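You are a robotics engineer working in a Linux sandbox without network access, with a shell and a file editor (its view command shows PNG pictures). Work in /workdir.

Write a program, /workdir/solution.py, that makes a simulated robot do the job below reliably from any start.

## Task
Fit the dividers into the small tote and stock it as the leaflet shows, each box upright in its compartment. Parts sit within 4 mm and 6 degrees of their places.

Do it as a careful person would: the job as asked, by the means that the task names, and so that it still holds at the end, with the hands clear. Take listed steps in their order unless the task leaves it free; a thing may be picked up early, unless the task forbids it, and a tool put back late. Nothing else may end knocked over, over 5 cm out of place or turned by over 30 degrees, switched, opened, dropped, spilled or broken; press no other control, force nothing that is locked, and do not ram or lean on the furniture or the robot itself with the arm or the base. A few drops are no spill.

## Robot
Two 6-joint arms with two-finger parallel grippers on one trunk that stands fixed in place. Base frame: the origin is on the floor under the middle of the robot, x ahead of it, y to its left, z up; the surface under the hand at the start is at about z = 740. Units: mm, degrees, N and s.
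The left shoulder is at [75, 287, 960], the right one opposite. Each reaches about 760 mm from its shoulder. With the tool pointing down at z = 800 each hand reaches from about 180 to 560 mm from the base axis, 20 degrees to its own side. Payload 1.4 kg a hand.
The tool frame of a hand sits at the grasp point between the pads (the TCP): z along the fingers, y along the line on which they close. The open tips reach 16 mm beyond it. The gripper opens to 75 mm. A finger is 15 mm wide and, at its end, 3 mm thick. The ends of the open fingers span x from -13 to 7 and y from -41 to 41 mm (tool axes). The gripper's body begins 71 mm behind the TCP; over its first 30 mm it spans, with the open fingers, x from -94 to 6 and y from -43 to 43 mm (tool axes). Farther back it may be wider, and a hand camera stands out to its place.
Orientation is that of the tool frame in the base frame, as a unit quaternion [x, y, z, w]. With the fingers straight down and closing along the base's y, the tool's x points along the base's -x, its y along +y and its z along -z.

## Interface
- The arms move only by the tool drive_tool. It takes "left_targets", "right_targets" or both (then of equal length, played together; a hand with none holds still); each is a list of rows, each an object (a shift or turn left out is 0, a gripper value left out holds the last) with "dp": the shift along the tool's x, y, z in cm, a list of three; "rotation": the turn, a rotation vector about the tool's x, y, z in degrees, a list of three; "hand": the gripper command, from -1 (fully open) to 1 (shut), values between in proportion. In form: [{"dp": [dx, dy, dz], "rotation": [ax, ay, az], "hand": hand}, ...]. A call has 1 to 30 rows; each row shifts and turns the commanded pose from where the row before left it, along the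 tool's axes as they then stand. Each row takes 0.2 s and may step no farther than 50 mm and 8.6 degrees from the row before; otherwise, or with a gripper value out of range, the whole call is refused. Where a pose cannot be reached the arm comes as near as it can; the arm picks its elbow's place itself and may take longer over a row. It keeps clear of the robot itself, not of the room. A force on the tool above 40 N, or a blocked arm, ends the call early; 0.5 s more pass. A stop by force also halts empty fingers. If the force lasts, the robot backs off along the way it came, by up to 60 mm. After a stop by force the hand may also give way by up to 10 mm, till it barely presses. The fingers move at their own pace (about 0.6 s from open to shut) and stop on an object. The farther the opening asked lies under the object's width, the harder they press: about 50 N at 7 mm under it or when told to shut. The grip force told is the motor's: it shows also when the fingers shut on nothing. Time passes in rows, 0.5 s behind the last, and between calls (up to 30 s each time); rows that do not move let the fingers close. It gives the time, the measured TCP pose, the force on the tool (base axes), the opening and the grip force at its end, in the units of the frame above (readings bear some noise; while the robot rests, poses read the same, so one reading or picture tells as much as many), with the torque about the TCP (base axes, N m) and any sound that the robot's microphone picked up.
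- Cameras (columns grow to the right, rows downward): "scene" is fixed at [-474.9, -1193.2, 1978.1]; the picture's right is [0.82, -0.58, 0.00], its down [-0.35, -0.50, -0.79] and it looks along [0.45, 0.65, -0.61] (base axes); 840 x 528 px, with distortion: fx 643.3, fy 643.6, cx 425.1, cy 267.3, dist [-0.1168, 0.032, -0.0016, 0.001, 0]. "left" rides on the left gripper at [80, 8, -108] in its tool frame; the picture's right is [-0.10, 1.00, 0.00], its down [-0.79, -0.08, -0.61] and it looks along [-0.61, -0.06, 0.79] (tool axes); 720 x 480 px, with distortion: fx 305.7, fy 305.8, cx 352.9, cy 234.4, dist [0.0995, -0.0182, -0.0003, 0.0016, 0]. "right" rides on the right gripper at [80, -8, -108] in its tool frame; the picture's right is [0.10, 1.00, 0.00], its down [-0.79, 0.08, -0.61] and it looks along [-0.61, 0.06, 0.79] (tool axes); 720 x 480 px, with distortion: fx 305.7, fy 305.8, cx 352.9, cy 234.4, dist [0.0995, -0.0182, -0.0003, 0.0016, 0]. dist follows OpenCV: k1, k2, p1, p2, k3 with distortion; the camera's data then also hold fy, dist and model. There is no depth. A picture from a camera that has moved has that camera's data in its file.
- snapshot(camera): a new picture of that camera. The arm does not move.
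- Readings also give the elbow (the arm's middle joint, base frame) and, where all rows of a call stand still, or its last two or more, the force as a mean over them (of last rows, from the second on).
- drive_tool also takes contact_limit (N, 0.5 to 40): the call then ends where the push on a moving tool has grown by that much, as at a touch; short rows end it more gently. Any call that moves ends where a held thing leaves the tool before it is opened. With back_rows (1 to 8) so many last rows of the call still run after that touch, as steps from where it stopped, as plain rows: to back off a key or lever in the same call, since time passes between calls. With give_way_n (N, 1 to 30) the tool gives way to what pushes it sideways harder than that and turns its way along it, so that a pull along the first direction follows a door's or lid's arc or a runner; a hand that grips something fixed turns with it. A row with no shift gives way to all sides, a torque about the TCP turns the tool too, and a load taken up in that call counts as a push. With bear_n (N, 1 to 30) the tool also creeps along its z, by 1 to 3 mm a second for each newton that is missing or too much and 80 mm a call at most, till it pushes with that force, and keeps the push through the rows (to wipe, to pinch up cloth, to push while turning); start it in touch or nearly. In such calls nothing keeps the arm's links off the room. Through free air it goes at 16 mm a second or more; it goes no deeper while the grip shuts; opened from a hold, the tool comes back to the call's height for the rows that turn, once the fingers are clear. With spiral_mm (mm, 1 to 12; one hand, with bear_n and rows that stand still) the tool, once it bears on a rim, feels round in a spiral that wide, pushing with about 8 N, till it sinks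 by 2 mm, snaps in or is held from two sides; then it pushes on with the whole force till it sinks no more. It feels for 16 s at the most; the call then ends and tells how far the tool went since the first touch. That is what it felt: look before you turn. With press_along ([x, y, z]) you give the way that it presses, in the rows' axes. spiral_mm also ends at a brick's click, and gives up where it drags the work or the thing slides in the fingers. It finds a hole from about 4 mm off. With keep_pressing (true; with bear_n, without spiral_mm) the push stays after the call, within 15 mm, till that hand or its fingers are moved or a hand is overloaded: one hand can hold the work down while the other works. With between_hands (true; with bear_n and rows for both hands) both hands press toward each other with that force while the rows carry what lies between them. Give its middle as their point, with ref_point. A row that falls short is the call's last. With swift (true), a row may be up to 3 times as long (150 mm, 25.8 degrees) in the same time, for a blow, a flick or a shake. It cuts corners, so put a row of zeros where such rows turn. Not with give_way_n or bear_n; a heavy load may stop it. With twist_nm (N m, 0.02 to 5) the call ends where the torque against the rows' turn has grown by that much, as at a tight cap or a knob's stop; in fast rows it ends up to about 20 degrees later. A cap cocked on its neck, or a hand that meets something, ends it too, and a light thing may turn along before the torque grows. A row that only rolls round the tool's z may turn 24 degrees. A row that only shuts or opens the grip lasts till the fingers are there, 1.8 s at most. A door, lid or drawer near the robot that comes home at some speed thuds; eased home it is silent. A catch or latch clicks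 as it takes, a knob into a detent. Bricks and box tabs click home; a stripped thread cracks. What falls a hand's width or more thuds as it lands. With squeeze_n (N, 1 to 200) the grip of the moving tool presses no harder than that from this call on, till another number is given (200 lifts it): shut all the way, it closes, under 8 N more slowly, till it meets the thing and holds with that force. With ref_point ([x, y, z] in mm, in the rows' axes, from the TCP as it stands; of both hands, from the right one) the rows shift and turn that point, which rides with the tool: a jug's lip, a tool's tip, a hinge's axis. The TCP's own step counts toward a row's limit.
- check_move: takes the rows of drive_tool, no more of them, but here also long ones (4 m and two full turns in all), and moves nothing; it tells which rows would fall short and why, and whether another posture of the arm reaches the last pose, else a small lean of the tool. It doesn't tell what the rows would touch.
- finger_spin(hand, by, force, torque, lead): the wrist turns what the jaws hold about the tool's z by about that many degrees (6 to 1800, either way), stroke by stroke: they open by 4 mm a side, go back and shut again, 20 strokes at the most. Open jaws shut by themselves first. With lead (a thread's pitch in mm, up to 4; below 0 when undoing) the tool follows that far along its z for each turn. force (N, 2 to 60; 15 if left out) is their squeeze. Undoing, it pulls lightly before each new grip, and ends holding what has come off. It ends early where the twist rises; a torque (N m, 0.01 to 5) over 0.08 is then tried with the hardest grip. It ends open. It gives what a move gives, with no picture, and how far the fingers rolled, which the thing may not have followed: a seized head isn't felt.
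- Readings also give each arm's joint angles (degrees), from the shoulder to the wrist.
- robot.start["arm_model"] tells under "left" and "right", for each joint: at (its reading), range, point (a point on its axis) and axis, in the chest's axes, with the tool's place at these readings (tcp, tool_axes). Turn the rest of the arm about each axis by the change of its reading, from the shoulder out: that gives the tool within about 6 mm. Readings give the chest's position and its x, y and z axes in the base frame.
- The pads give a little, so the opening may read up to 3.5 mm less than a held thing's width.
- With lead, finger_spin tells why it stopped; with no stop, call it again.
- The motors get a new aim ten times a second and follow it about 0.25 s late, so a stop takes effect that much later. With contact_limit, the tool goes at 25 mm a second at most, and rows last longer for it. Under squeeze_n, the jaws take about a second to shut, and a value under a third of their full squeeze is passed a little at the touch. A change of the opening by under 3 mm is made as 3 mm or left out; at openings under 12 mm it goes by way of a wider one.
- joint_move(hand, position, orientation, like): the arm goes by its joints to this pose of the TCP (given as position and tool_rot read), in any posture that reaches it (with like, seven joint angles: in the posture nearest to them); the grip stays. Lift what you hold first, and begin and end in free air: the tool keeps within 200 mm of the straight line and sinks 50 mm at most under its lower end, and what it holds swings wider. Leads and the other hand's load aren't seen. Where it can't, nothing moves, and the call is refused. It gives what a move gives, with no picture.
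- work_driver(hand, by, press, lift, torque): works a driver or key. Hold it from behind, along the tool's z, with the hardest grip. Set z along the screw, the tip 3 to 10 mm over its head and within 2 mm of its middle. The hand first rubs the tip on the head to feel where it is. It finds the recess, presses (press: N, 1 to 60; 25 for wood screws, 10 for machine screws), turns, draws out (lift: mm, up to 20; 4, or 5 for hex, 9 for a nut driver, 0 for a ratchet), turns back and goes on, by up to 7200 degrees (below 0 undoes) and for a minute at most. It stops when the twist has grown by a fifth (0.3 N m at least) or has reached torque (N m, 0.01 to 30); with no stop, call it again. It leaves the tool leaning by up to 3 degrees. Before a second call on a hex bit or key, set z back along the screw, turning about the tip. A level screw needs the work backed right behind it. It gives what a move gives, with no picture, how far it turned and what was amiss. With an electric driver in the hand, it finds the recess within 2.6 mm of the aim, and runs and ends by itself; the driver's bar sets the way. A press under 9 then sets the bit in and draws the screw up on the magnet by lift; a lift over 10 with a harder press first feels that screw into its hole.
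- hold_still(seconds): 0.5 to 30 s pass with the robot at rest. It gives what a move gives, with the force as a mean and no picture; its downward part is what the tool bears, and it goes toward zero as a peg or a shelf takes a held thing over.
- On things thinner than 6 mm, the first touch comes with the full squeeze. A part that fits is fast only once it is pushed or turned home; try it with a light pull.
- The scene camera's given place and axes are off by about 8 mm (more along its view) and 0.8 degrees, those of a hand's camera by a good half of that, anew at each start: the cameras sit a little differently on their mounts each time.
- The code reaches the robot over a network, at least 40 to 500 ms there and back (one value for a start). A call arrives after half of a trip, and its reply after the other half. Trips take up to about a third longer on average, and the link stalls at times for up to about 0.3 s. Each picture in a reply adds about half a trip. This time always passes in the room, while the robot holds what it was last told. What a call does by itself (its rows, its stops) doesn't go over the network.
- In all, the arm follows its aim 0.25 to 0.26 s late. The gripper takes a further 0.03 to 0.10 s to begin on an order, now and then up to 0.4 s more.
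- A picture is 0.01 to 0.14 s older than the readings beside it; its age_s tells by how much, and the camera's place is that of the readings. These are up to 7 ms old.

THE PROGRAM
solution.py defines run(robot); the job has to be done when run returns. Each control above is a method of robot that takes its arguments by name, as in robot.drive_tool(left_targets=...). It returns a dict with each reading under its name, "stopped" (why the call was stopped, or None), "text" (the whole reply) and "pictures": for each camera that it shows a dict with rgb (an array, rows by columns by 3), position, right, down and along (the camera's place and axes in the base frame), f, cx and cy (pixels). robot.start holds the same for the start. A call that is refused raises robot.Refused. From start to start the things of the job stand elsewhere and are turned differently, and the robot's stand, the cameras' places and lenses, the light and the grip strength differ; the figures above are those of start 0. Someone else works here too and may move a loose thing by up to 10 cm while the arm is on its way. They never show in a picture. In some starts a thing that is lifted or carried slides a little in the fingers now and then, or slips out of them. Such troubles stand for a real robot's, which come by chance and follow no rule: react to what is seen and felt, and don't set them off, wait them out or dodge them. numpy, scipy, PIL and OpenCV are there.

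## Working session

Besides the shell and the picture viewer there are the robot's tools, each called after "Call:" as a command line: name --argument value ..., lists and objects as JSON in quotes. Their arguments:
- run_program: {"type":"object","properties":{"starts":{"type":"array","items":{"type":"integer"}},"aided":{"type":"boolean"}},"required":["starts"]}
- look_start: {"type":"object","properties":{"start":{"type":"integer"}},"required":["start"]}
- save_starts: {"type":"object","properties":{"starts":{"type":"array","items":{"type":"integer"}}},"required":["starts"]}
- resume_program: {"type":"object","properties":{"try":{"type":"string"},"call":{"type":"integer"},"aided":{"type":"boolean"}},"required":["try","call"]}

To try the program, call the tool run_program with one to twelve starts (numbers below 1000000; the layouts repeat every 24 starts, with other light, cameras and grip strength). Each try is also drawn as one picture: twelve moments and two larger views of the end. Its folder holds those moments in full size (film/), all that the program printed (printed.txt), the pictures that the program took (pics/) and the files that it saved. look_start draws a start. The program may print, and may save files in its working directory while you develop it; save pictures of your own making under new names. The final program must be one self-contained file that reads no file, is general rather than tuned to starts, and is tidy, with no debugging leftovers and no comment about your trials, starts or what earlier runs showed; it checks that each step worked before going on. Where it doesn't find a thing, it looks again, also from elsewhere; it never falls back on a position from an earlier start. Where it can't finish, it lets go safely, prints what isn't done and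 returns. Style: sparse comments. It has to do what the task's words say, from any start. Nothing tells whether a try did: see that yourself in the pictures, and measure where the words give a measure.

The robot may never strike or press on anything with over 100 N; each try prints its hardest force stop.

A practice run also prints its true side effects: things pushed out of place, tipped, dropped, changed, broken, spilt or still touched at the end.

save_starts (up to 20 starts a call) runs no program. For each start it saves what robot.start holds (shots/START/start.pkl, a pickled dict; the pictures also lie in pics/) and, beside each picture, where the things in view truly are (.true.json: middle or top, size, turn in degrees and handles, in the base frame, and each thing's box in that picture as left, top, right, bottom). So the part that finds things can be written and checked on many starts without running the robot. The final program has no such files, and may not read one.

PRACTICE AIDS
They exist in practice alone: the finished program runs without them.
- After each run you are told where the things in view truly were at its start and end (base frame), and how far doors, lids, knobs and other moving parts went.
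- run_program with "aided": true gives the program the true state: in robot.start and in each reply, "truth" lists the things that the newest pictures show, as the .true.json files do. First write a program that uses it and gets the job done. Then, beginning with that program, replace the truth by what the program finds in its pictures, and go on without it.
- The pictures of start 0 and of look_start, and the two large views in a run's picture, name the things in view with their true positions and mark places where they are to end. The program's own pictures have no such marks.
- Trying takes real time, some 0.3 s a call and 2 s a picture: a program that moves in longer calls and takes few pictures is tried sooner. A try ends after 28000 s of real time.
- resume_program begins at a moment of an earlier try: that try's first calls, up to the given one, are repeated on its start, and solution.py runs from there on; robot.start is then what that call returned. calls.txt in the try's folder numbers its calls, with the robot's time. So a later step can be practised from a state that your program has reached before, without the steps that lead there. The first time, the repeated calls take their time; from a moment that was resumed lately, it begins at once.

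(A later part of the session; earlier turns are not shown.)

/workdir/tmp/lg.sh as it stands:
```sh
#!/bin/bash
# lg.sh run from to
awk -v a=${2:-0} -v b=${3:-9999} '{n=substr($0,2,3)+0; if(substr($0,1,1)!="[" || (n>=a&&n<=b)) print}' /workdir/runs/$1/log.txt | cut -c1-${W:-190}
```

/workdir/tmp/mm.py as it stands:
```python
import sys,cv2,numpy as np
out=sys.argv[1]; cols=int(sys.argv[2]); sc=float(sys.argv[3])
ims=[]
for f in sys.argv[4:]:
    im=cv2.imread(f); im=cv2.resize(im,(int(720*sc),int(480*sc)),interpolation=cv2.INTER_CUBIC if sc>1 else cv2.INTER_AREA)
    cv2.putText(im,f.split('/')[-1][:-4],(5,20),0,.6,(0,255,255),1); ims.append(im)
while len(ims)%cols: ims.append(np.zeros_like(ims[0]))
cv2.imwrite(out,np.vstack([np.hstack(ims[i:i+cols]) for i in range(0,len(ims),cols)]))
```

```bash
cd /workdir && cat mod/j_do.py
```

```text
# ---------------------------------------------------------------- handling

RIM = 35 - FLOOR


class Handler(Planner):
    def steer(self, arm, target, error, tries, watchers=(), leash=10, free=True):
        """Corrects the tool toward target() until the pictures put error() at 1 or less; False if it stays far off."""
        def astray():
            return norm((target() - arm.pose())[:3, 3]) > leash

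        for _ in range(tries):
            for _ in range(2):
                if error() > 0.8 and not astray():
                    arm.settle(target(), free)
            for watcher in (*watchers, arm):
                self.look(watcher)
            note("steer", round(error(), 2), to_twist(inverse(target()) @ arm.pose()))
            if error() <= 1 or astray():
                break
        return error() < 2.5 and not astray()

    def widest(self, arm, thing, T, tool):
        """The widest opening that leaves the fingers some room beside the thing at T, and that room."""
        openings = openings_for(thing.kind, inverse(T) @ tool)
        rooms = arm.clearance([arm.reach(tool)] * len(openings), self.obstacles(but=[thing]), openings,
                              between=thing.solids(T))
        return openings[np.argmax(np.minimum(rooms, 4) > min(rooms.max(), 4) - 0.3)], rooms.max()

    @staticmethod
    def grips(arm, thing):
        """Whether the fingers press on something as wide as the thing."""
        facing = abs(arm.pose()[:3, 1] @ thing.pose()[:3, :3])
        width = 2 * thing.shape.half[np.argmax(facing)]
        widest = 2 * thing.shape.half @ facing if thing.kind in BOXES else width
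        return arm.grip_force > 2 and (width - 5 < arm.opening < widest + 3 if width > 10 else 0.8 < arm.opening < 3.2)

    def holding(self, arm):
        return arm.held is not None and self.grips(arm, arm.held)

    def approach(self, arm, thing, grasp):
        """Brings the open fingers round a thing."""
        kind, planned = thing.kind, thing.pose()

        def target(off=0):
            if thing not in self.world.of_kind(kind) or norm(to_twist(inverse(planned) @ thing.pose())) > 8 + 17 * thing.held:
                raise Mishap(f"the {thing.name} is not where it was")
            return pose(off * way_out(thing.pose() @ grasp)) @ thing.pose() @ grasp

        def error():
            return max(abs(to_twist(inverse(target()) @ arm.pose())) / (3, 1.8, 2.5, 1.2, 1.5, 1.2))

        arm.set_opening(self.widest(arm, thing, planned, target())[0])
        self.travel(arm, arm.reach(arm.raised(target(), max(CRUISE - target()[2, 3], 45) + 20 * thing.held, way_out(target()))))
        if not self.find(arm, thing):
            self.setbacks.append((arm, target()))
            if not thing.held:
                self.world.lose(thing)
            raise Mishap(f"the {thing.name} is not seen at its place")
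        if self.widest(arm, thing, thing.pose(), target())[1] < -1 - 4 * thing.fallen:
            raise Mishap(f"there is no room to take the {thing.name}")
        arm.glide(target(28))
        self.look(arm)
        arm.glide(target())
        if not self.steer(arm, target, error, 3, leash=12):
            self.setbacks.append((arm, target()))
            raise Mishap(f"the fingers do not get round the {thing.name}")

    def grip(self, arm, thing, grasp):
        self.approach(arm, thing, grasp)
        seen = inverse(arm.pose()) @ thing.pose()
        arm.set_opening(0, squeeze_n=20 if arm.opening > 50 else 200)
        note("grip", arm.opening)
        if not self.grips(arm, thing):
            self.setbacks.append((arm, arm.pose()))
            raise Mishap(f"the {thing.name} is not in the grip")
        self.world.take_up(arm, thing, seen)

    def check_hold(self, arm):
        """Finds in pictures how the load sits in the fingers; the other hand's camera helps out if need be."""
        thing = arm.held
        for slack, helped in (((1.5, 1.5, 0.15), False), ((3, 3, 0.3), False), ((0, 0), True), ((8, 8, 0.5), True)):
            if not self.holding(arm):
                break
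            thing.loosen(thing.leeway(*slack))
            arm.doubt(0.5 * (slack[0] > 3))
            seen = thing in (self.inspect(thing.corners(), [arm.partner]) if helped else self.look(arm))
            note("hold", arm.opening, to_twist(inverse(thing.local())), helped)
            if helped:
                self.park(arm.partner)
            if seen:
                return
        raise Mishap(f"the {thing.name} has slipped")

    def check_tote(self, arm):
        """Makes sure of the tote before a load goes down into it."""
        if not self.in_view(self.world.tote):
            before, seen = self.world.tote.pose(), self.inspect_tote(arm.partner)
            note("CHECK tote", self.world.tote in seen)
            self.park(arm.partner)
            if self.world.tote not in seen or norm(to_twist(inverse(before) @ self.world.tote.pose())) > 6:
                raise Mishap("the tote is not where it was")

    def hoist(self, arm):
        """Lifts the load until it clears everything that stands on the table."""
        arm.lift(max(TABLE + 112 - arm.held.corners()[:, 2].min(), 0))
        self.check_hold(arm)

    def let_go(self, arm, T):
        opening = self.widest(arm, arm.held, T, arm.pose())[0]
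        self.world.set_free(arm, T)
        arm.set_opening(opening)
        arm.withdraw()
        self.look(arm)

    def facing(self, arm, goal):
        """The like turn of a goal that suits the arm's present hold best, or None."""
        thing = arm.held
        cost = self.strain(arm, thing, goal, inverse(thing.local())[None], 80, least=-2)[0]
        return goal @ turns_of(thing.kind)[np.argmin(cost)] if cost.min() < np.inf else None

    def follower(self, goal):
        """A function that gives the goal, which moves with the tote if it lies in it."""
        local = inverse(self.world.tote.pose()) @ goal
        return (lambda: self.world.tote.pose() @ local) if self.world.over_tote(goal[:3, 3]) else (lambda: goal)

    def set_box(self, arm, goal, from_above=True):
        box, place = arm.held, self.follower(goal)

        def tool(rise):
            return shift(z=rise) @ place() @ inverse(box.local())

        def miss(rise):
            """The twist from the place to the box, along the table's axes."""
            middle = pose(place()[:3, 3])
            return to_twist(inverse(shift(z=rise) @ middle) @ box.pose() @ inverse(place()) @ middle)

        def stage(rise, tolerance, tries, speed, leash=10):
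            arm.glide(tool(rise), speed)
            box.loosen(box.leeway(0.4, 0.4, 0.04))
            if not self.steer(arm, lambda: tool(rise), lambda: max(abs(miss(rise)) / tolerance), tries, leash=leash):
                raise Mishap(f"the {box.name} does not go down to its place")

        if from_above:
            hover = arm.raised(tool(RIM + 14), 32)
            self.travel(arm, arm.reach(hover))
            arm.settle(hover)
            self.check_hold(arm)
            if self.world.over_tote(goal[:3, 3]):
                self.check_tote(arm)
            stage(RIM + 7, (2, 2, 3, 1.5, 1.5, 2), 4, 15, leash=25)
            if self.world.over_tote(goal[:3, 3]):
                self.check_tote(arm)
            stage(RIM - 18, (2.5, 2.5, 4, 1.5, 1.5, 2), 2, 6)
        stage(3.5, (1, 1.2, 2, 1, 1, 1.5), 4, 12)
        note("down", miss(0))
        self.let_go(arm, pose(place()[:3, 3]) @ from_twist(miss(0) * ON_TABLE) @ pose(rotation=place()[:3, :3]))
        note("SET", misfit(box.kind, box.pose(), place()))

    def watch(self, arm, place):
        """Brings the other hand's camera to where it sees both ends of the divider and of its place."""
        divider, watcher = arm.held, arm.partner
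        half = divider.shape.half[0]
        marks = apply(place, np.vstack([grid((-half, half), [0], RIM + np.array([-22, 8, 38])),
                                        grid((-half - 6, half + 6), (-25, 25), [38])]))

        def worth(eyes, visible):
            sight = eyes - marks.mean(0)
            return visible.mean(1) ** 6 * (1 - norm(sight) / 800) * (0.4 + abs(sight @ place[:3, 1]) / norm(sight))

        sweep = np.vstack([arm.bulk(), arm.bulk(arm.reach(place @ inverse(divider.local())))])
        q, rating, visible = self.viewpoint(watcher, marks, worth, (150, 380), sweep, 8000)
        note("watch", rating, visible * 1)
        self.travel(watcher, q)
        divider.loosen(divider.leeway(1, 1, 0.15))
        if not self.find(watcher, divider):
            raise Mishap(f"the {divider.name} is not seen over the tote")

    def insert(self, arm, goal):
        """Tips one end of a divider in, slides it to the wall, levels it and lowers it home."""
        divider, watcher, place = arm.held, arm.partner, self.follower(goal)
        half = divider.shape.half[0]

        def placed(rise, dip=0, slide=0):
            return place() @ shift(low * slide, 0, rise - 30) @ turn(Y, low * np.degrees(dip / half)) @ shift(z=30)

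        def tool(*where):
            return placed(*where) @ inverse(divider.local())

        def ends(*where):
            """Where the two bottom corners are from their places, the low one first."""
            corners = np.array([[low * half, 0, -30], [-low * half, 0, -30]])
            return (apply(divider.pose(), corners) - apply(placed(*where), corners)) @ place()[:3, :3] * [low, 1, 1]

        def go(*where, free=False):
            arm.glide(tool(*where), 8, free=free)
            self.world.tote.loosen((0.7, 0.7, 0, 0, 0, 0.3))
            divider.loosen((0.4, 0.2, 0.4, 0.2, 0.4, 0.1))

        def stage(where, tolerance, tries, free=False):
            go(*where, free=free)
            arrived = self.steer(arm, lambda: tool(*where), lambda: (abs(ends(*where)) / tolerance).max(),
                                 tries, [watcher], 25 if free else 11, free)
            note("ends", where, ends(*where).ravel())
            if not arrived or not self.in_view(self.world.tote):
                raise Mishap(f"the {divider.name} does not go into its slots")

        def ease(end):
            outward = end * place()[:3, 0] @ unit(place()[:3, 3] - arm.stand.anchor[:3, 3])
            return min(joint_margin(arm.joints_for(tool(RIM + 12, 7, -2))), 8) + 2 * outward

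        eases = {}
        for low in (-1, 1):
            eases[low] = ease(low)
        low = max(eases, key=eases.get)
        self.travel(arm, arm.reach(arm.raised(tool(RIM + 12, 7, -2), 18)))
        self.check_hold(arm)
        self.check_tote(arm)
        self.watch(arm, place())
        stage((RIM + 12, 7, -2), (1.2, 1.5, 2.5), 5, free=True)
        for press in (2.5, 4, 6):
            stage((RIM + 1, 7, -2), (1.8, 2, 3), 2)
            stage((RIM + 1, 7, 0.5), (1.5, 1.5, 2.5), 2)
            go(RIM - 12, 0, press)
            self.look(watcher)
            self.look(arm)
            note("level", press, ends(RIM - 12).ravel())
            if ends(RIM - 12)[:, 2].max() < 6:
                break
            go(RIM + 3, 7)
        else:
            raise Mishap(f"the {divider.name} stays on the rim")
        stage((36, 0, 0), (4, 1.5, 4), 2)
        stage((12, 0, 0), (4, 3, 4), 2)
        stage((-2, 0, 0), (4, 3, 3.5), 2)
        note("home", ends(0).ravel())
        self.let_go(arm, divider.pose())
        self.look(watcher)
        note("SEATED", ends(0).ravel())

    def hand_over(self, giver, goal):
        """Passes a divider to the other arm, and returns that."""
        divider, taker = giver.held, giver.partner
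        self.park(taker)
        offer, grasp = self.plan_handover(giver, goal)
        note("HANDOVER", offer, to_twist(grasp))
        self.travel(giver, offer)
        self.check_hold(giver)
        self.grip(taker, divider, grasp)
        giver.set_opening(min(giver.opening + 24, 75))
        giver.withdraw()
        self.park(giver)
        return taker

    def drag(self, move):
        """Moves a stand over the table by one of its dividers."""
        arm, divider, start = move.arm, move.thing, move.thing.pose()
        riders = [thing for thing in self.world.of_kind(divider.kind)
                  if thing is not divider and not thing.parent and not thing.fallen]
        self.take(move)
        before = divider.pose()
        try:
            goal = move.goal @ inverse(start) @ arm.pose()
            arm.glide(goal, 4)
            arm.settle(goal)
        finally:
            twist = to_twist(inverse(start) @ divider.pose() @ inverse(before) @ start) * ON_TABLE
            D = start @ from_twist(twist) @ inverse(start)
            note("dragged", twist, to_twist(inverse(start) @ move.goal))
            for rider in riders:
                rider.attach(None, D @ rider.pose(), (3, 3, 0.1, 0.05, 0.05, 3))
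            place, half = self.world.stands[divider.kind]
            self.world.stands[divider.kind] = D @ place, half
            self.let_go(arm, D @ start)

    def take(self, move):
        self.park(move.arm.partner)
        self.grip(move.arm, move.thing, move.grasp)

    def nudge(self, move):
        """Sets a box right within its compartment."""
        self.take(move)
        self.set_box(move.arm, nearest_turn(move.thing.kind, move.thing.pose(), move.goal), from_above=False)

    def deliver(self, thing, place, handover=False):
        """Brings a held thing to place(), with a few tries."""
        for tries_left in (2, 1, 0):
            try:
                self.hoist(thing.parent)
                for _ in range(3 * (thing.kind in DIVIDERS)):
                    if handover or self.facing(thing.parent, place()) is None:
                        self.hoist(self.hand_over(thing.parent, place()))
                        handover = False
                goal = self.facing(thing.parent, place())
                if goal is None:
                    raise Mishap(f"the {thing.name} cannot be brought to its place in this hold")
                return (self.set_box if thing.kind in BOXES else self.insert)(thing.parent, goal)
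            except Mishap as mishap:
                note("RETRY", mishap)
                if not (tries_left and thing.held and self.holding(thing.parent)):
                    raise
                self.clear(thing.parent.partner)

    def carry(self, move):
        self.errand = self.follower(move.goal)
        self.take(move)
        self.deliver(move.thing, self.errand, move.handover)

    def put_down(self, arm):
        """Sets a box that could not be delivered on a free spot of the table."""
        box, near = arm.held, arm.pose()[:2, 3] * [0.7, 1]
        for spot in (*self.free_spots(box, near), *self.free_spots(box, near, lying=True)):
            if self.facing(arm, spot) is not None:
                return self.deliver(box, lambda: spot)
        raise Mishap(f"there is no place to put the {box.name} down")

    def clear(self, arm):
        """Opens a hand that bears no load, and takes it away from what it touched."""
        if arm.grip_force > 2:
            arm.set_opening(min(arm.opening + 16, 75))
        load = arm.partner.held
        if arm.pose()[2, 3] < CRUISE or load and gap(arm.pose()[:3, 3], load.solids()) < 30:
            arm.withdraw()


# ---------------------------------------------------------------- the job

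class Job(Handler):
    def __init__(self, robot):
        super().__init__(robot)
        self.drags, self.corrections, self.studied = collections.Counter(), collections.Counter(), set()
        self.inspected, self.focus = False, None

    def note_stands(self):
        for kind in DIVIDERS:
            poses = np.array([thing.pose() for thing in self.world.of_kind(kind) if not thing.parent and not thing.fallen])
            if len(poses) == COUNTS[kind]:
                self.world.stands[kind] = (pose([*poses[:, :2, 3].mean(0), TABLE + 11], poses[0, :3, :3]),
                                           np.array([68, 22 * len(poses) - 8, 11]))

    def well_placed(self, slot, limit=2.6):
        thing = self.occupant(slot)
        if thing is None:
            return False
        twist = misfit(thing.kind, thing.pose(), self.place_of(slot))
        if thing.kind in BOXES:
            return norm(twist[:3]) < limit and norm(twist[3:]) < 1.5 * limit
        return abs(twist[1]) < max(limit, 3.2) and twist[2] + abs(np.radians(twist[4])) * thing.shape.half[0] < 4

    def correct(self, slot):
        """Sets right what stands askew in a slot; False if there is nothing to do or it has been tried enough."""
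        thing = self.occupant(slot)
        if thing is None or self.well_placed(slot) or self.corrections[thing] >= 3:
            return False
        self.corrections[thing] += 0.25
        for arm in sorted(self.arms, key=lambda arm: arm.sign * thing.pose()[1, 3]):
            self.park(arm.partner)
            self.inspect(apply(thing.pose(), thing.shape.half * CORNERS[1::2] * [1, 1, 1.1]), [arm])
            if thing is not self.occupant(slot) or self.well_placed(slot):
                return True
        self.corrections[thing] += 0.75
        self.focus, move = thing.pose(), self.best_move(thing, self.place_of(slot), {})
        note("CORRECT", thing.kind, move.cost, misfit(thing.kind, thing.pose(), move.goal))
        if move.arm:
            (self.nudge if thing.kind in BOXES else self.carry)(move)
        return True

    def fill(self, slots):
        kind = slots[0][0]
        move = self.plan_drag(kind, slots) if kind in self.world.stands and self.drags[kind] < 3 else NO_MOVE
        if move.arm:
            note("DRAG", kind, move.arm.side, move.cost, to_twist(move.grasp), move.goal[:3, 3])
            self.focus = move.thing.pose()
            self.drag(move)
            self.drags[kind] += 1
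            return
        move = self.plan(slots)
        if not move.arm:
            raise Mishap(f"no way is found to fill the place of a {kind} one")
        note("MOVE", move.thing.kind, move.arm.side, move.cost, to_twist(move.grasp), to_twist(move.thing.pose()), move.goal[:3, 3], move.handover)
        self.focus = move.thing.pose()
        self.carry(move)

    def study(self, thing):
        """Looks at a fallen thing from several sides, to learn how it lies and which end is its top."""
        self.studied.add(thing)
        for look in range(4):
            if thing in self.world.things and (look < 1 or thing.top_proof < 8):
                self.inspect(thing.corners())

    def advance(self):
        """Does the next thing; False when nothing is left to do."""
        if self.world.missing() or not self.world.surveyed:
            self.survey()
            if self.world.missing():
                raise Mishap("not found: " + ", ".join(self.world.missing()))
        for thing in self.world.things:
            if thing.fallen and thing not in self.studied:
                self.study(thing)
                return True
        self.note_stands()
        for step in STEPS:
            empty = [slot for slot in step if not self.occupant(slot)]
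            if any(map(self.correct, step)) or empty and (self.fill(empty) or True):
                self.inspected = False
                return True
        if self.inspected:
            return False
        for arm in self.arms:
            self.park(arm.partner)
            self.inspect_tote(arm)
        self.inspected = True
        return True

    def recover(self):
        """Empties the hands, takes them clear and looks at the place of the mishap."""
        for arm in self.arms:
            if arm.held and not self.holding(arm):
                self.focus = arm.held.pose()
                self.world.lose(arm.held)
                arm.held = None
                self.look(arm)
            if not arm.held:
                self.clear(arm)
        for arm in self.arms:
            if arm.held and arm.held.kind in BOXES:
                self.put_down(arm)
            elif arm.held:
                self.deliver(arm.held, self.errand, handover=True)
        if self.focus is not None:
            middle, self.focus = self.focus[:3, 3] * [1, 1, 0], None
            self.inspect(middle + grid((-90, 90), (-90, 90), [TABLE + 40]), ranges=(250, 400))

    def wind_up(self):
        """Lowers and lets go what is still held, and takes both arms clear."""
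        for arm in sorted(self.arms, key=lambda arm: arm.held is not None):
            if self.holding(arm):
                with contextlib.suppress(Mishap):
                    arm.glide(shift(z=TABLE + 1 - arm.held.corners()[:, 2].min()) @ arm.pose(), 5, contact_limit=10)
            arm.held = None
            with contextlib.suppress(Mishap):
                self.clear(arm)
                self.park(arm)

    def do(self):
        for arm in self.arms:
            self.world.see(arm, self.robot.start["pictures"][arm.side])
        troubled, patience, best = False, 10, 0
        while patience > 0:
            try:
                if troubled:
                    self.recover()
                troubled, patience = False, patience - 0.25
                if not self.advance():
                    break
                filled = sum(self.occupant(slot) is not None for slot in SLOTS)
                if filled > best:
                    patience, best = 10, filled
            except Mishap as mishap:
                note("MISHAP", mishap)
                print(mishap)
                troubled, patience = True, patience - 1
        self.wind_up()
        undone = [kind for kind, local in SLOTS if not (self.world.of_kind("tote") and self.well_placed((kind, local), 4))]
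        print("Not in place: " + ", ".join(undone) if undone else "The tote is divided and stocked.")


def run(robot):
    Job(robot).do()
```

```bash
cd /workdir && cat mod/z_debug.py
```

```text
# ---------------------------------------------------------------- development only
import time as _time, pickle as _pickle, traceback as _tb, os as _os
np.set_printoptions(precision=2, suppress=True, linewidth=220)
_NAMES = {'small tote': 'tote', 'long divider': 'long', 'short divider': 'short', 'candle bulb box': 'blue', 'gauze box': 'pink', 'loose tea box': 'red', 'hand cream box': 'orange', 'ear plug box': 'purple', 'small battery box': 'green'}
_D = dict(n=0, t0=_time.time(), calls=[], job=None, truth=None, sim=0)


def note(*a):
    with open('log.txt', 'a') as f:
        print(f"[{_D['n']:3d}]", *[round(float(x), 2) if isinstance(x, (float, np.floating)) else x for x in a], file=f)


def _overlay(world, arm, view, ag):
    im = np.clip(view.rgb, 0, 255).astype(np.uint8)
    cs, _ = cv2.findContours(view.covered.astype(np.uint8), cv2.RETR_LIST, cv2.CHAIN_APPROX_NONE); cv2.drawContours(im, cs, -1, (255, 0, 255), 1)
    for t, e in world.in_sight(arm, view, world.things).items():
        T = inverse(arm.camera.pose()) @ t.pose(); uv = view.lens.pixels(apply(T, e[:, 0])); o = view.edge_offsets(T, e, 2)[0]
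        for p, k in zip(uv, o): cv2.circle(im, tuple((p * 16).round().astype(int)), 12, (0, 255, 0) if abs(k) < .9 else (255, 0, 0), -1, cv2.LINE_AA, 4)
        cv2.putText(im, f"{t.kind[:3]}{ag.get(t, -1):.2f}", tuple(uv.mean(0).astype(int)), 0, .4, (255, 255, 0))
    return im


_see = World.see


def _see_logged(self, arm, picture):
    self.notes = []
    t = _time.time()
    ag = _see(self, arm, picture)
    _D['n'] += 1
    note('  see', arm.side[0], round(_time.time() - t, 1), ' '.join(f'{k.kind[:3]}{"*" if k.parent in self.arms else ""}{v:.2f}' for k, v in ag.items()))
    for k in self.notes:
        if k[-1] is not False and k[-1] is not np.False_ and k[0] != 'shade' or k[0] == 'review': note('       ', *k)
    if _os.path.exists('log.txt'):
        cv2.imwrite(f"v{_D['n']:03d}.jpg", _overlay(self, arm, self.view, ag)[..., ::-1], [1, 88])
    return ag


World.see = _see_logged


def _body(x):
    return _pickle.dumps(x, 3)[2:-1]


class _Recorder:
    def __init__(self, robot):
        self.robot, self.start, self.Refused = robot, robot.start, robot.Refused

    def __getattr__(self, name):
        def call(**k):
            r = getattr(self.robot, name)(**k)
            _D['calls'].append(name)
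            _D['file'].write(_body((name, k, r)) + b'a')
            _D['sim'] = r.get('time', _D['sim'])
            if r.get('stopped'): note('STOPPED', r['stopped'])
            snd = [l for l in r.get('text', '').split('\n') if 'sound' in l.lower() or 'hear' in l.lower()]
            if snd: note('SOUND', snd)
            return r
        return call


_run = run
_init = Job.__init__


def _init2(self, robot):
    _D['job'] = self
    _init(self, robot)


Job.__init__ = _init2


def _report():
    if not _D["job"].world.of_kind("tote"): return
    job = _D['job']
    for t in job.world.things:
        if t.parent is job.world.tote: note('FINAL', t.kind, to_twist(t.local()))
    note('FINAL tote', to_twist(job.world.tote.pose()))


def run(robot):
    cv2.setNumThreads(1)
    _D['file'] = open('log.pkl', 'wb')
    _D['file'].write(b'\x80\x03}' + _body('start') + _body(robot.start) + b's' + _body('calls') + b']')
    try:
        _run(_Recorder(robot))
        _report()
    except Exception:
        note(_tb.format_exc())
        print(_tb.format_exc()[-500:])
    finally:
        print('pictures', _D['n'], 'calls', len(_D['calls']), 'sim', _D['sim'], 'real', round(_time.time() - _D['t0']))
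        _D['file'].write(b's.')
        _D['file'].close()
        import resource
        note('MEMORY', resource.getrusage(0).ru_maxrss // 1024, 'cpu', round(_time.process_time()))
```

```bash
cd /workdir && W=200 tmp/lg.sh 023_start144 266 290; echo; W=200 tmp/lg.sh 023_start165 204 218
```

```text
[266]   see r 0.5 ora0.97 red0.89 red0.83 pin1.00 tot0.92 lea0.97
[267]   see r 0.5 ora1.00 red0.87 red0.79 pin0.97 pur1.00 tot0.90 lea1.00
[267]         review red 0.79 0.33 42 0.81 0.33 [-0.1 -0.   0.   0.   0.  -0.3] False False
[268]   see r 1.2 ora0.94 red0.83 red0.76 pin0.90 pur1.00 tot0.86 lea1.00
[268]         review tote 0.86 0.27 133 0.85 0.27 [ 0.  -0.1  0.   0.   0.  -0.1] False False
[268]         review tote 0.86 0.27 133 0.85 0.27 [ 0.  -0.1  0.   0.   0.  -0.1] False False
[268]         review red 0.83 0.25 41 0.83 0.78 [ -0.4   0.8   0.    0.    0.  -11.8] True True
[268]         review red 0.76 0.25 38 0.76 0.25 [-0.2  0.2  0.   0.   0.  -0.3] False False
[268] steer 0.59 [1.78 0.06 0.2  0.   0.23 0.05]
[268] grip 51.3
[269]   see r 1.1 ora*1.00 red0.49 red0.88 lon0.96 pin0.98 gre0.96 tot0.85 blu0.79 lea1.00
[269]         lettering 600 0.99 0.97 [ 0.4 -0.   0.2 -0.1  0.1  0. ] True
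[269]         review red 0.49 0.4 55 0.82 0.38 [ 0.5 -0.6  0.   0.   0.  11.1] False False
[269]         review blue 0.79 0.33 28 0.82 0.38 [-0.2 -0.1  0.   0.   0.  -0.6] False False
[269] hold 51.3 [ -2.35  -0.05  36.67   0.01 150.09   0.03] False
[270]   see r 1.2 ora*1.00 red0.34 red0.73 sho1.00 sho0.94 lon0.93 pin0.97 sho1.00 lon0.91 tot0.86 pur0.88 blu0.96 lea1.00
[270]         lettering 600 0.99 0.99 [ 0.  0. -0. -0.  0. -0.] True
[270]         review red 0.34 0.31 53 0.87 0.46 [ 0.6 -0.5  0.   0.   0.  11.5] False False
[270]         review red 0.73 0.31 41 0.76 0.38 [-0.1 -0.   0.   0.   0.   0.3] False False
[270] hold 51.3 [ -2.3   -0.02  36.67   0.01 150.06   0.03] False
[271]   see r 1.3 ora*1.00 red0.33 red0.82 sho0.95 sho0.94 lon0.91 pin0.98 sho0.97 lon0.92 tot0.86 pur0.82 blu0.96 lea1.00
[271]         lettering 600 0.99 1.0 [-0. -0.  0.  0. -0.  0.] True
[271]         review red 0.33 0.25 51 0.88 0.4 [ 0.6 -0.6  0.   0.   0.  11.3] False False
[271] steer 0.46 [ 0.1   0.75 -1.05 -0.3  -0.12 -0.01]
[272]   see r 1.1 ora*1.00 red0.41 red0.86 sho1.00 sho1.00 lon0.97 pin0.95 sho1.00 lon0.89 tot0.89 pur0.90 blu1.00 lea1.00
[272]         lettering 600 0.99 0.99 [-0. -0.  0.  0.  0.  0.] True
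[272]         review red 0.41 0.22 46 0.78 0.44 [0.9 0.1 0.  0.  0.  6.8] False False
[272] steer 0.66 [ 2.2  -0.68  1.76  0.31  0.2  -0.04]
[273]   see r 1.0 ora*1.00 red0.81 sho1.00 sho1.00 lon1.00 pin1.00 blu1.00 sho1.00 lon1.00 ora0.97 tot0.95 pur0.96 lea1.00
[273]         lettering 530 0.97 0.97 [ 0.  -0.  -0.   0.  -0.1 -0. ] True
[273]         review red 0.56 0.38 34 0.81 0.73 [ -2.    7.1   0.    0.    0.  -11.6] True True
[273] steer 0.52 [ 0.94 -0.28  0.67 -0.   -0.01  0.06]
[273] down [-0.47 -0.26  2.45  0.04 -0.01 -0.05]
[274]   see r 0.9 ora1.00 red0.53 red0.85 sho0.97 sho0.94 lon0.92 pin0.95 blu1.00 sho0.98 lon0.90 ora1.00 tot0.91 pur0.81 blu0.75 lea0.99
[274]         review red 0.53 0.4 48 0.85 0.33 [ 4.4 -6.6  0.   0.   0.  21.6] False False
[274] SET [-0.95 -0.22  0.16 -0.   -0.16  0.25]
[275]   see r 3.6 red0.15 red0.09 sho0.04 lon0.26 gre0.86 lon0.00 gre0.18 tot0.22 lea0.73
[275]         locate 0.4 [np.False_, np.True_, np.False_]
[275]         locate 1.2 [np.False_, np.True_, np.True_]
[275]         review tote 0.22 0.12 337 0.4 0.32 [ 6.6 -0.3  0.   0.   0.  -1.2] False False
[275]         review tote 0.22 0.12 337 0.36 0.16 [ 7.4 -0.2  0.   0.   0.  -0.3] False False
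[276]   see l 1.3 sho1.00 sho0.77 lon0.89 pin0.93 pur1.00 lon0.96 gre0.71 pur0.82 blu0.62 lea0.91 red0.20 red0.74 tot0.75 sho0.45
[276]         review blue 0.62 0.39 50 0.62 0.39 [ 0. -0.  0.  0.  0.  0.] False False
[276]         review red 0.2 0.14 59 0.86 0.69 [ 4.8 -6.9  0.   0.   0.  23.4] False False
[276]         review short 0.45 0.12 33 0.19 0.17 [-0. -0. -0. -0.  0.  0.] False False
[276] CORRECT red 7.25 [ -1.44   7.16  -0.29   0.04  -0.2  -23.56]
[277]   see r 0.9 sho0.93 lon0.83 pin0.90 blu0.65 lea1.00 red0.28 red0.84 tot0.76
[277]         review blue 0.65 0.26 40 0.65 0.26 [ 0. -0.  0.  0.  0.  0.] False False
[277]         review red 0.28 0.1 53 0.28 0.1 [-0.  0.  0.  0.  0. -0.] False False
[278]   see r 0.8 sho0.96 lon0.85 pin0.87 blu0.65 lea1.00 red0.32 red0.84 tot0.76
[278]         review blue 0.65 0.26 40 0.65 0.26 [ 0. -0.  0.  0.  0.  0.] False False
[278]         review red 0.32 0.15 53 0.84 0.63 [ 4.8 -6.8  0.   0.   0.  23.4] False False
[279]   see r 0.9 sho0.95 lon0.85 pin0.87 blu0.65 lea1.00 red0.81 red0.84 tot0.85
[279]         review blue 0.65 0.26 40 0.65 0.26 [ 0. -0.  0.  0.  0.  0.] False False
[279] MISHAP the red box is not where it was
[280]   see r 0.7 sho0.55 sho0.47 lon1.00 pin0.95 gre0.82 lea1.00 red0.73 red0.87 lon1.00 tot0.79
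[280]         review short 0.55 0.33 28 0.5 0.33 [ 0. -0. -0.  0.  0. -0.] False False
[280]         review short 0.47 0.35 26 0.41 0.36 [ 0. -0. -0. -0.  0.  0.] False False
[280] MOVE green right 4.62 [   0.      0.     35.   -127.28  127.28    0.  ] [ 202.48 -402.82  782.05   -0.06   -0.05  -86.48] [388.05 -68.83 786.07] False
[281]   see r 1.1 sho1.00 lon1.00 gre0.14 pin1.00 pur0.95 gre0.84 pur0.87 blu0.82 red1.00 lon0.98 tot0.94
[281]         review green 0.14 0.0 73 0.14 0.0 [-0. -0.  0. -0. -0.  0.] False False
[281]         review green 0.14 0.0 73 0.14 0.0 [-0. -0.  0. -0. -0.  0.] False False
[282]   see r 1.1 sho1.00 lon1.00 gre0.11 pin1.00 pur0.97 gre0.84 pur0.87 blu0.82 red1.00 lon0.98 tot0.94
[282]         review green 0.11 0.0 72 0.11 0.0 [-0. -0.  0. -0. -0.  0.] False False
[282]         review green 0.11 0.0 72 0.11 0.0 [-0. -0.  0. -0. -0.  0.] False False
[283]   see r 1.2 sho1.00 lon0.95 gre0.11 pin1.00 pur0.97 gre0.84 pur0.83 blu0.79 red0.95 lon1.00 tot0.93
[283]         review green 0.11 0.0 72 0.11 0.0 [-0. -0.  0. -0. -0.  0.] False False
[283]         review green 0.11 0.0 72 0.11 0.0 [-0. -0.  0. -0. -0.  0.] False False
[283] MISHAP the green box is not seen at its place
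[284]   see r 0.5 tot1.00 gre1.00
[284]         new green [ 203. -403.  782.] 0.93 0.83 54.0 True
[284]         top green 3 3
[284] MOVE green right 11.53 [   0.      0.     36.15 -116.4   116.4    20.53] [ 203.16 -402.72  782.     -0.     -0.    -85.93] [388.09 -68.82 786.07] False
[285]   see r 1.2 sho1.00 lon0.95 pin0.94 pur0.90 blu0.93 gre0.88 ora0.94 pur0.88 blu0.82 lea1.00 sho1.00 lon0.92 tot0.93 gre0.27
[285]         review blue 0.82 0.33 49 0.81 0.33 [-0.4  0.3  0.   0.   0.   0.1] False False
[285]         review green 0.27 0.0 74 0.27 0.0 [ 0.  0.  0. -0. -0.  0.] False False
[285]         review green 0.27 0.0 74 0.27 0.0 [ 0.  0.  0. -0. -0.  0.] False False
[286]   see r 1.1 sho1.00 lon0.91 pin1.00 pur0.89 blu0.96 gre0.88 ora0.94 pur0.88 blu0.78 lea1.00 sho1.00 lon0.96 tot0.93 gre0.27
[286]         review blue 0.78 0.25 49 0.83 0.33 [-0.5  0.1  0.   0.   0.   0.1] False False
[286]         review green 0.27 0.0 74 0.27 0.0 [ 0.  0.  0. -0. -0.  0.] False False
[286]         review green 0.27 0.0 74 0.27 0.0 [ 0.  0.  0. -0. -0.  0.] False False
[287]   see r 1.2 sho1.00 lon0.95 pin1.00 pur0.92 blu0.91 gre0.88 ora0.94 pur0.90 blu0.82 lea1.00 sho1.00 lon0.94 tot0.93 gre0.27
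[287]         review green 0.27 0.0 74 0.27 0.0 [ 0.  0.  0. -0. -0.  0.] False False
[287]         review green 0.27 0.0 74 0.27 0.0 [ 0.  0.  0. -0. -0.  0.] False False
[287] MISHAP the green box is not seen at its place
[288]   see r 0.4 pur1.00 gre1.00
[288]         new green [ 203. -403.  782.] 0.93 0.86 75.0 True
[288]         top green 4 4
[288] MOVE green right 17.47 [   0.      0.     36.15  116.4  -116.4    20.53] [ 203.46 -403.03  782.01   -0.     -0.    -86.4 ] [ 230. -245.  782.] False
[289]   see r 0.7 pur0.50 tot1.00 gre1.00
[289]         review purple 0.5 0.5 32 0.76 0.76 [ 1.6  1.6  0.   0.   0.  -6. ] True False
[289]         review purple 0.5 0.5 32 0.76 0.76 [ 1.7  1.7  0.   0.   0.  -6.1] True False
[289]         top green 8 5
[290]   see r 0.3 gre0.99 pur0.43
[290]         top green 10 5

[204]   see r 1.1 blu0.80 pin0.95 lea0.67 gre1.00 red0.90 pur0.87 ora0.76 tot0.86
[205]   see r 1.2 blu0.69 pin0.94 lea1.00 gre0.91 red0.89 pur0.86 ora0.66 tot0.89
[205]         review leaflet 0.62 0.48 36 1.0 1.0 [-0.1  1.8  0.   0.   0.  -0.2] True True
[205] steer 0.33 [ 0.46  0.32  0.82 -0.03 -0.04 -0.01]
[205] grip 50.4
[206]   see r 1.1 blu1.00 pin1.00 lea1.00 red0.79 pur*1.00 ora0.79 tot0.85 blu0.35
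[206]         lettering 600 0.98 0.98 [ 0.1  0.1 -0.1  0.1 -0.   0. ] True
[206] hold 50.4 [  0.55  -0.    35.72   0.04 143.11  -0.03] False
[207]   see r 1.3 sho1.00 pin0.79 lea1.00 ora0.88 red0.82 sho1.00 lon0.89 pur*1.00 ora0.78 red0.88 tot0.80 blu0.93
[207]         lettering 600 0.97 0.74 [ 0.2 -0.1 -1.7  0.  -1.7 -0.1] True
[207]         review blue 0.31 0.0 29 0.93 1.0 [ 3.4 -0.   0.   0.   0.   2.4] True True
[207] hold 50.4 [  1.02   0.06  37.08  -0.12 144.71  -0.06] False
[208]   see r 1.4 sho1.00 pin0.81 lea1.00 ora0.86 red0.83 sho0.96 lon0.98 sho0.88 pur*1.00 ora0.81 red0.76 blu1.00 tot0.88
[208]         lettering 600 0.97 0.97 [ 0.1 -0.   0.   0.  -0.2  0. ] True
[208]         review red 0.76 0.3 34 0.76 0.2 [-0.   0.1  0.   0.   0.  -0.1] False False
[208] steer 0.96 [ 1.7  -1.8   0.07  0.08 -0.13 -0.18]
[209]   see r 1.8 sho0.97 pin0.78 lea1.00 ora0.77 red0.85 sho0.98 lon0.84 sho1.00 lon0.92 pur*1.00 ora0.77 red0.66 blu1.00 tot0.86
[209]         lettering 600 0.97 0.95 [ 0.4  0.   0.1  0.1 -0.1  0. ] True
[209]         review red 0.85 0.33 52 0.85 0.33 [-0.   0.   0.   0.   0.  -0.4] False False
[209]         review red 0.66 0.29 35 0.66 0.29 [ 0.  0. -0. -0. -0. -0.] False False
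[209] steer 0.48 [ 0.36  1.14  0.38 -0.05 -0.1   0.08]
[210]   see r 1.4 blu0.94 sho1.00 pin0.81 lea1.00 ora0.79 red0.83 sho1.00 lon0.91 sho1.00 lon0.93 pur*1.00 red0.72 tot0.90
[210]         lettering 514 0.97 0.96 [ 0.2 -0.1 -0.1 -0.  -0.1  0. ] True
[210]         review red 0.83 0.22 47 0.83 0.22 [-0.  0. -0.  0. -0. -0.] False False
[210] steer 0.21 [ 0.16  0.26 -0.03  0.02 -0.1  -0.  ]
[210] down [-0.09  0.25  3.43 -0.02 -0.1  -0.01]
[211]   see r 1.3 blu0.90 sho0.97 pin0.72 lea1.00 ora0.83 red0.83 sho0.84 lon0.88 sho0.94 lon0.96 pur0.92 ora0.79 red0.76 tot0.86 blu0.72
[211]         review red 0.83 0.33 52 0.85 0.33 [-0.   0.   0.   0.   0.  -0.1] False False
[211]         review short 0.84 0.3 63 0.83 0.2 [-0.1 -0.3  0.1  0.3  0.  -0. ] False False
[211]         review red 0.76 0.31 37 0.76 0.31 [-0.  0.  0.  0.  0.  0.] False False
[211] SET [-1.31  0.31 -0.04 -0.   -0.13  0.16]
[212]   see l 0.7 blu0.73 pin0.79 lea1.00 ora0.93 sho0.65 lon0.85 sho0.85 lon0.94 pur0.89 tot0.85 blu0.71
[212]         review leaflet 0.87 0.33 63 1.0 1.0 [ 0.  -0.6  0.   0.   0.  -0. ] True True
[213]   see r 1.3 blu0.62 sho0.51 pin0.80 lea1.00 ora0.98 sho0.84 lon0.85 sho0.90 lon0.85 pur0.59 tot0.76 blu0.73
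[213]         review blue 0.62 0.25 80 0.62 0.25 [ 0. -0. -0.  0. -0. -0.] False False
[213]         review short 0.51 0.45 46 0.3 0.28 [ 0. -0. -0. -0.  0.  0.] False False
[213]         review purple 0.59 0.31 69 0.59 0.31 [-0.  0. -0. -0. -0. -0.] False False
[213]         review blue 0.73 0.29 64 0.72 0.25 [-0.   0.2  0.   0.   0.  -0.3] False False
[213] CORRECT blue 1.0 [ 4.16  0.21 -0.29  0.09 -0.07  2.7 ]
[214]   see l 0.6 blu0.74 pin0.93 lea1.00 ora1.00 lon0.90 sho0.97 pur0.91 tot0.89 blu0.93
[215]   see l 1.2 blu0.71 pin0.94 lea1.00 ora1.00 lon0.94 sho1.00 pur0.88 tot0.91 blu1.00
[216]   see l 0.4 blu0.74 pin0.96 lea1.00 ora1.00 sho0.92 pur0.80 tot0.89 blu0.94
[216] steer 0.57 [ 1.7  -0.39  0.74 -0.22  0.33  0.1 ]
[216] grip 50.5
[217]   see l 3.2 blu0.73 pin0.97 ora0.85 sho1.00 pur0.84 tot0.87 blu*1.00
[217]         lettering 600 0.95 0.87 [-0.1  0.  -0.5 -0.2 -0.1  0.1] True
[217]         review blue 0.73 0.3 51 0.71 0.25 [ 0.1 -0.1  0.   0.   0.   0.1] False False
[217] steer 0.76 [ 1.12  0.17  1.21  0.1   0.11 -0.01]
[217] down [-0.73  0.1   1.98 -0.1   0.11 -0.03]
[218]   see l 0.8 blu0.79 pin0.93 lea1.00 ora1.00 lon0.94 sho1.00 pur0.86 tot0.91 blu0.94
[218] SET [-2.36  0.15  0.01  0.02 -0.03 -0.41]
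[218] MOVE orange right 13.44 [ -6.     0.    37.59   0.   143.     0.  ] [ 576.28 -210.35  783.96   -0.01    0.     37.42] [388.89 139.73 788.35] False
```

```bash
cd /workdir && grep -h "review" runs/023_*/log.txt runs/022_*/log.txt runs/021_*/log.txt | awk '$NF=="True"' | awk '{print $0}' | cut -c1-150 | grep -v "long\|short\|tote" | wc -l; cat tmp/fin.py; cat tmp/obs.py
```

```text
251
import sys,pickle,re,numpy as np
sys.path.insert(0,'/workdir/tmp')
exec(open('/workdir/tmp/lib.py').read().split('def overlay')[0])
for run in sys.argv[1:]:
    d=pickle.load(open(f'/workdir/runs/{run}/log.pkl','rb'));log=open(f'/workdir/runs/{run}/log.txt').read()
    S=[r['truth'] for n,k,r in d['calls'] if n=='snapshot' and r.get('truth')]
    est=[(m[0],np.array(m[1].split(),float)) for m in re.findall(r'FINAL (\w+) \[(.*?)\]',log)]
    out=[]
    if S:
        th={(t['name'],tuple(t['centre'])):t for s in S[-2:] for t in s}.values()
        tote=[t for t in th if 'tote' in t['name']][0];T=pose(tote['centre'])@turn(Z,wrap(tote['yaw']-90,180))
        for kind,L in SLOTS:
            c=[t for t in th if NAMES.get(t['name'])==kind and norm(apply(inverse(T),np.array([t['centre']]))[0]-L[:3,3])<20]
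            e=[v[:3]-L[:3,3] for k,v in est if k==kind and norm(v[:3]-L[:3,3])<20]
            p=(apply(inverse(T),np.array([c[0]['centre']]))[0]-L[:3,3]) if c else None
            out.append(f"{kind[:2]} "+(f"{p[0]:.0f},{p[1]:.0f}" if c else '?')+(f"({e[0][0]:.1f},{e[0][1]:.1f})" if e else '(?)'))
    print(run[-3:],*[f"{w[:3]}{log.count(w)}" for w in ("RETRY","MISHAP","CORRECT","forget","REFUSED","SOUND")],"|",*[o for o in out if "?" in o or np.hypot(*map(float,o[3:].split("(")[0].split(",")))>2.4 or np.hypot(*map(float,o[:-1].split("(")[1].split(",")))>2])
"""Passive observer: feeds a recorded run to the present perception code."""
import sys,os,pickle,re,time,types,glob,warnings
os.environ['OMP_NUM_THREADS']='1';os.environ['OPENBLAS_NUM_THREADS']='1'
warnings.simplefilter('ignore')
exec(''.join(open(f).read() for f in sorted(glob.glob(os.environ.get('MOD','/workdir/mod')+'/[a-y]_*.py'))))
exec(open('/workdir/tmp/lib.py').read().split('\n',2)[2])
cv2.setNumThreads(1)
def note(*a): pass
class Fake:
    def __init__(s,start): s.start=start
def observe(run,upto=9999,seed=0):
    global RNG
    RNG=np.random.default_rng(seed)
    d=pickle.load(open(f'/workdir/runs/{run}/log.pkl','rb'));log=open(f'/workdir/runs/{run}/log.txt').read()
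    m=re.search(r'\[ *(\d+)\] (MOVE|DRAG)',log);sv=int(m[1]) if m else 9999
    job=Job(Fake(d['start']));w=job.world;A={a.side:a for a in job.arms};n=0
    def see(arm,pic,truth):
        nonlocal n
        n+=1;w.notes=[];t=time.time();sh=w.see(arm,pic)
        if n==10: w.calibrate()
        if n==sv: w.close_survey()
        return types.SimpleNamespace(n=n,job=job,w=w,arm=arm,sh=sh,truth=truth or [],pic=pic,dt=time.time()-t,sv=sv)
    for a in job.arms: yield see(a,d['start']['pictures'][a.side],d['start'].get('truth'))
    for name,k,r in d['calls']:
        if n>=upto: return
        if name=='snapshot': yield see(A[k['camera']],r['pictures'][k['camera']],r.get('truth'));continue
        if 'left_joint angles' not in r: continue
        arm=A[k.get('hand') or ('left' if 'left_targets' in k else 'right')];rows=k.get(arm.side+'_targets',[{}]);hand=rows[0].get('hand')
        T0,q0=arm.pose(),arm.q
        if hand is not None and hand<0.99 and arm.held:
            t=arm.held;T=t.pose()
            if t.kind in BOXES and T[2,2]>.9: T=shift(*T[:2,3],TABLE+t.shape.half[2]+4*w.over_tote(T[:3,3]).item())@turn(Z,heading(T))
            elif not w.over_tote(T[:3,3]): T=shift(*T[:2,3],776)@turn(Z,heading(T))
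            if job.grips(arm,t): w.set_free(arm,T)
            else: w.lose(t);arm.held=None
        arm.read(r)
        if hand is not None and hand>=0.99 and w.things:
            t=min([t for t in w.things if t.kind not in('tote','leaflet')],key=lambda t:gap(T0[:3,3],t.solids()))
            if gap(T0[:3,3],t.solids())<12 and job.grips(arm,t): w.take_up(arm,t,inverse(T0)@t.pose())
        elif arm.held:
            t=arm.held
            if not job.grips(arm,t): w.lose(t);arm.held=None
            elif abs(arm.q-q0).max()>9: t.loosen(t.leeway(1.5,1.5,.15))
            elif abs(arm.q-q0).max()>.9:
                t.loosen(t.leeway(.4,.4,.1))
                if t.kind in DIVIDERS and w.of_kind('tote'): w.tote.loosen((.7,.7,0,0,0,.3))
def errors(o):
    """position errors of the things that the picture confirms, relative to the truth"""
    out={}
    for t,s in o.sh.items():
        c=[u for u in o.truth if NAMES.get(u['name'])==t.kind]
        if c: 
            u=min(c,key=lambda u:norm(t.pose()[:3,3]-u['centre']));out[t]=t.pose()[:3,3]-u['centre']
    return out
```

```bash
cd /workdir && python tmp/mm.py tmp/m.jpg 2 1.0 runs/023_start144/v268.jpg runs/023_start144/v275.jpg runs/023_start144/v281.jpg runs/023_start144/v285.jpg runs/023_start165/v207.jpg runs/023_start165/v213.jpg
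```

```text
(no output)
```

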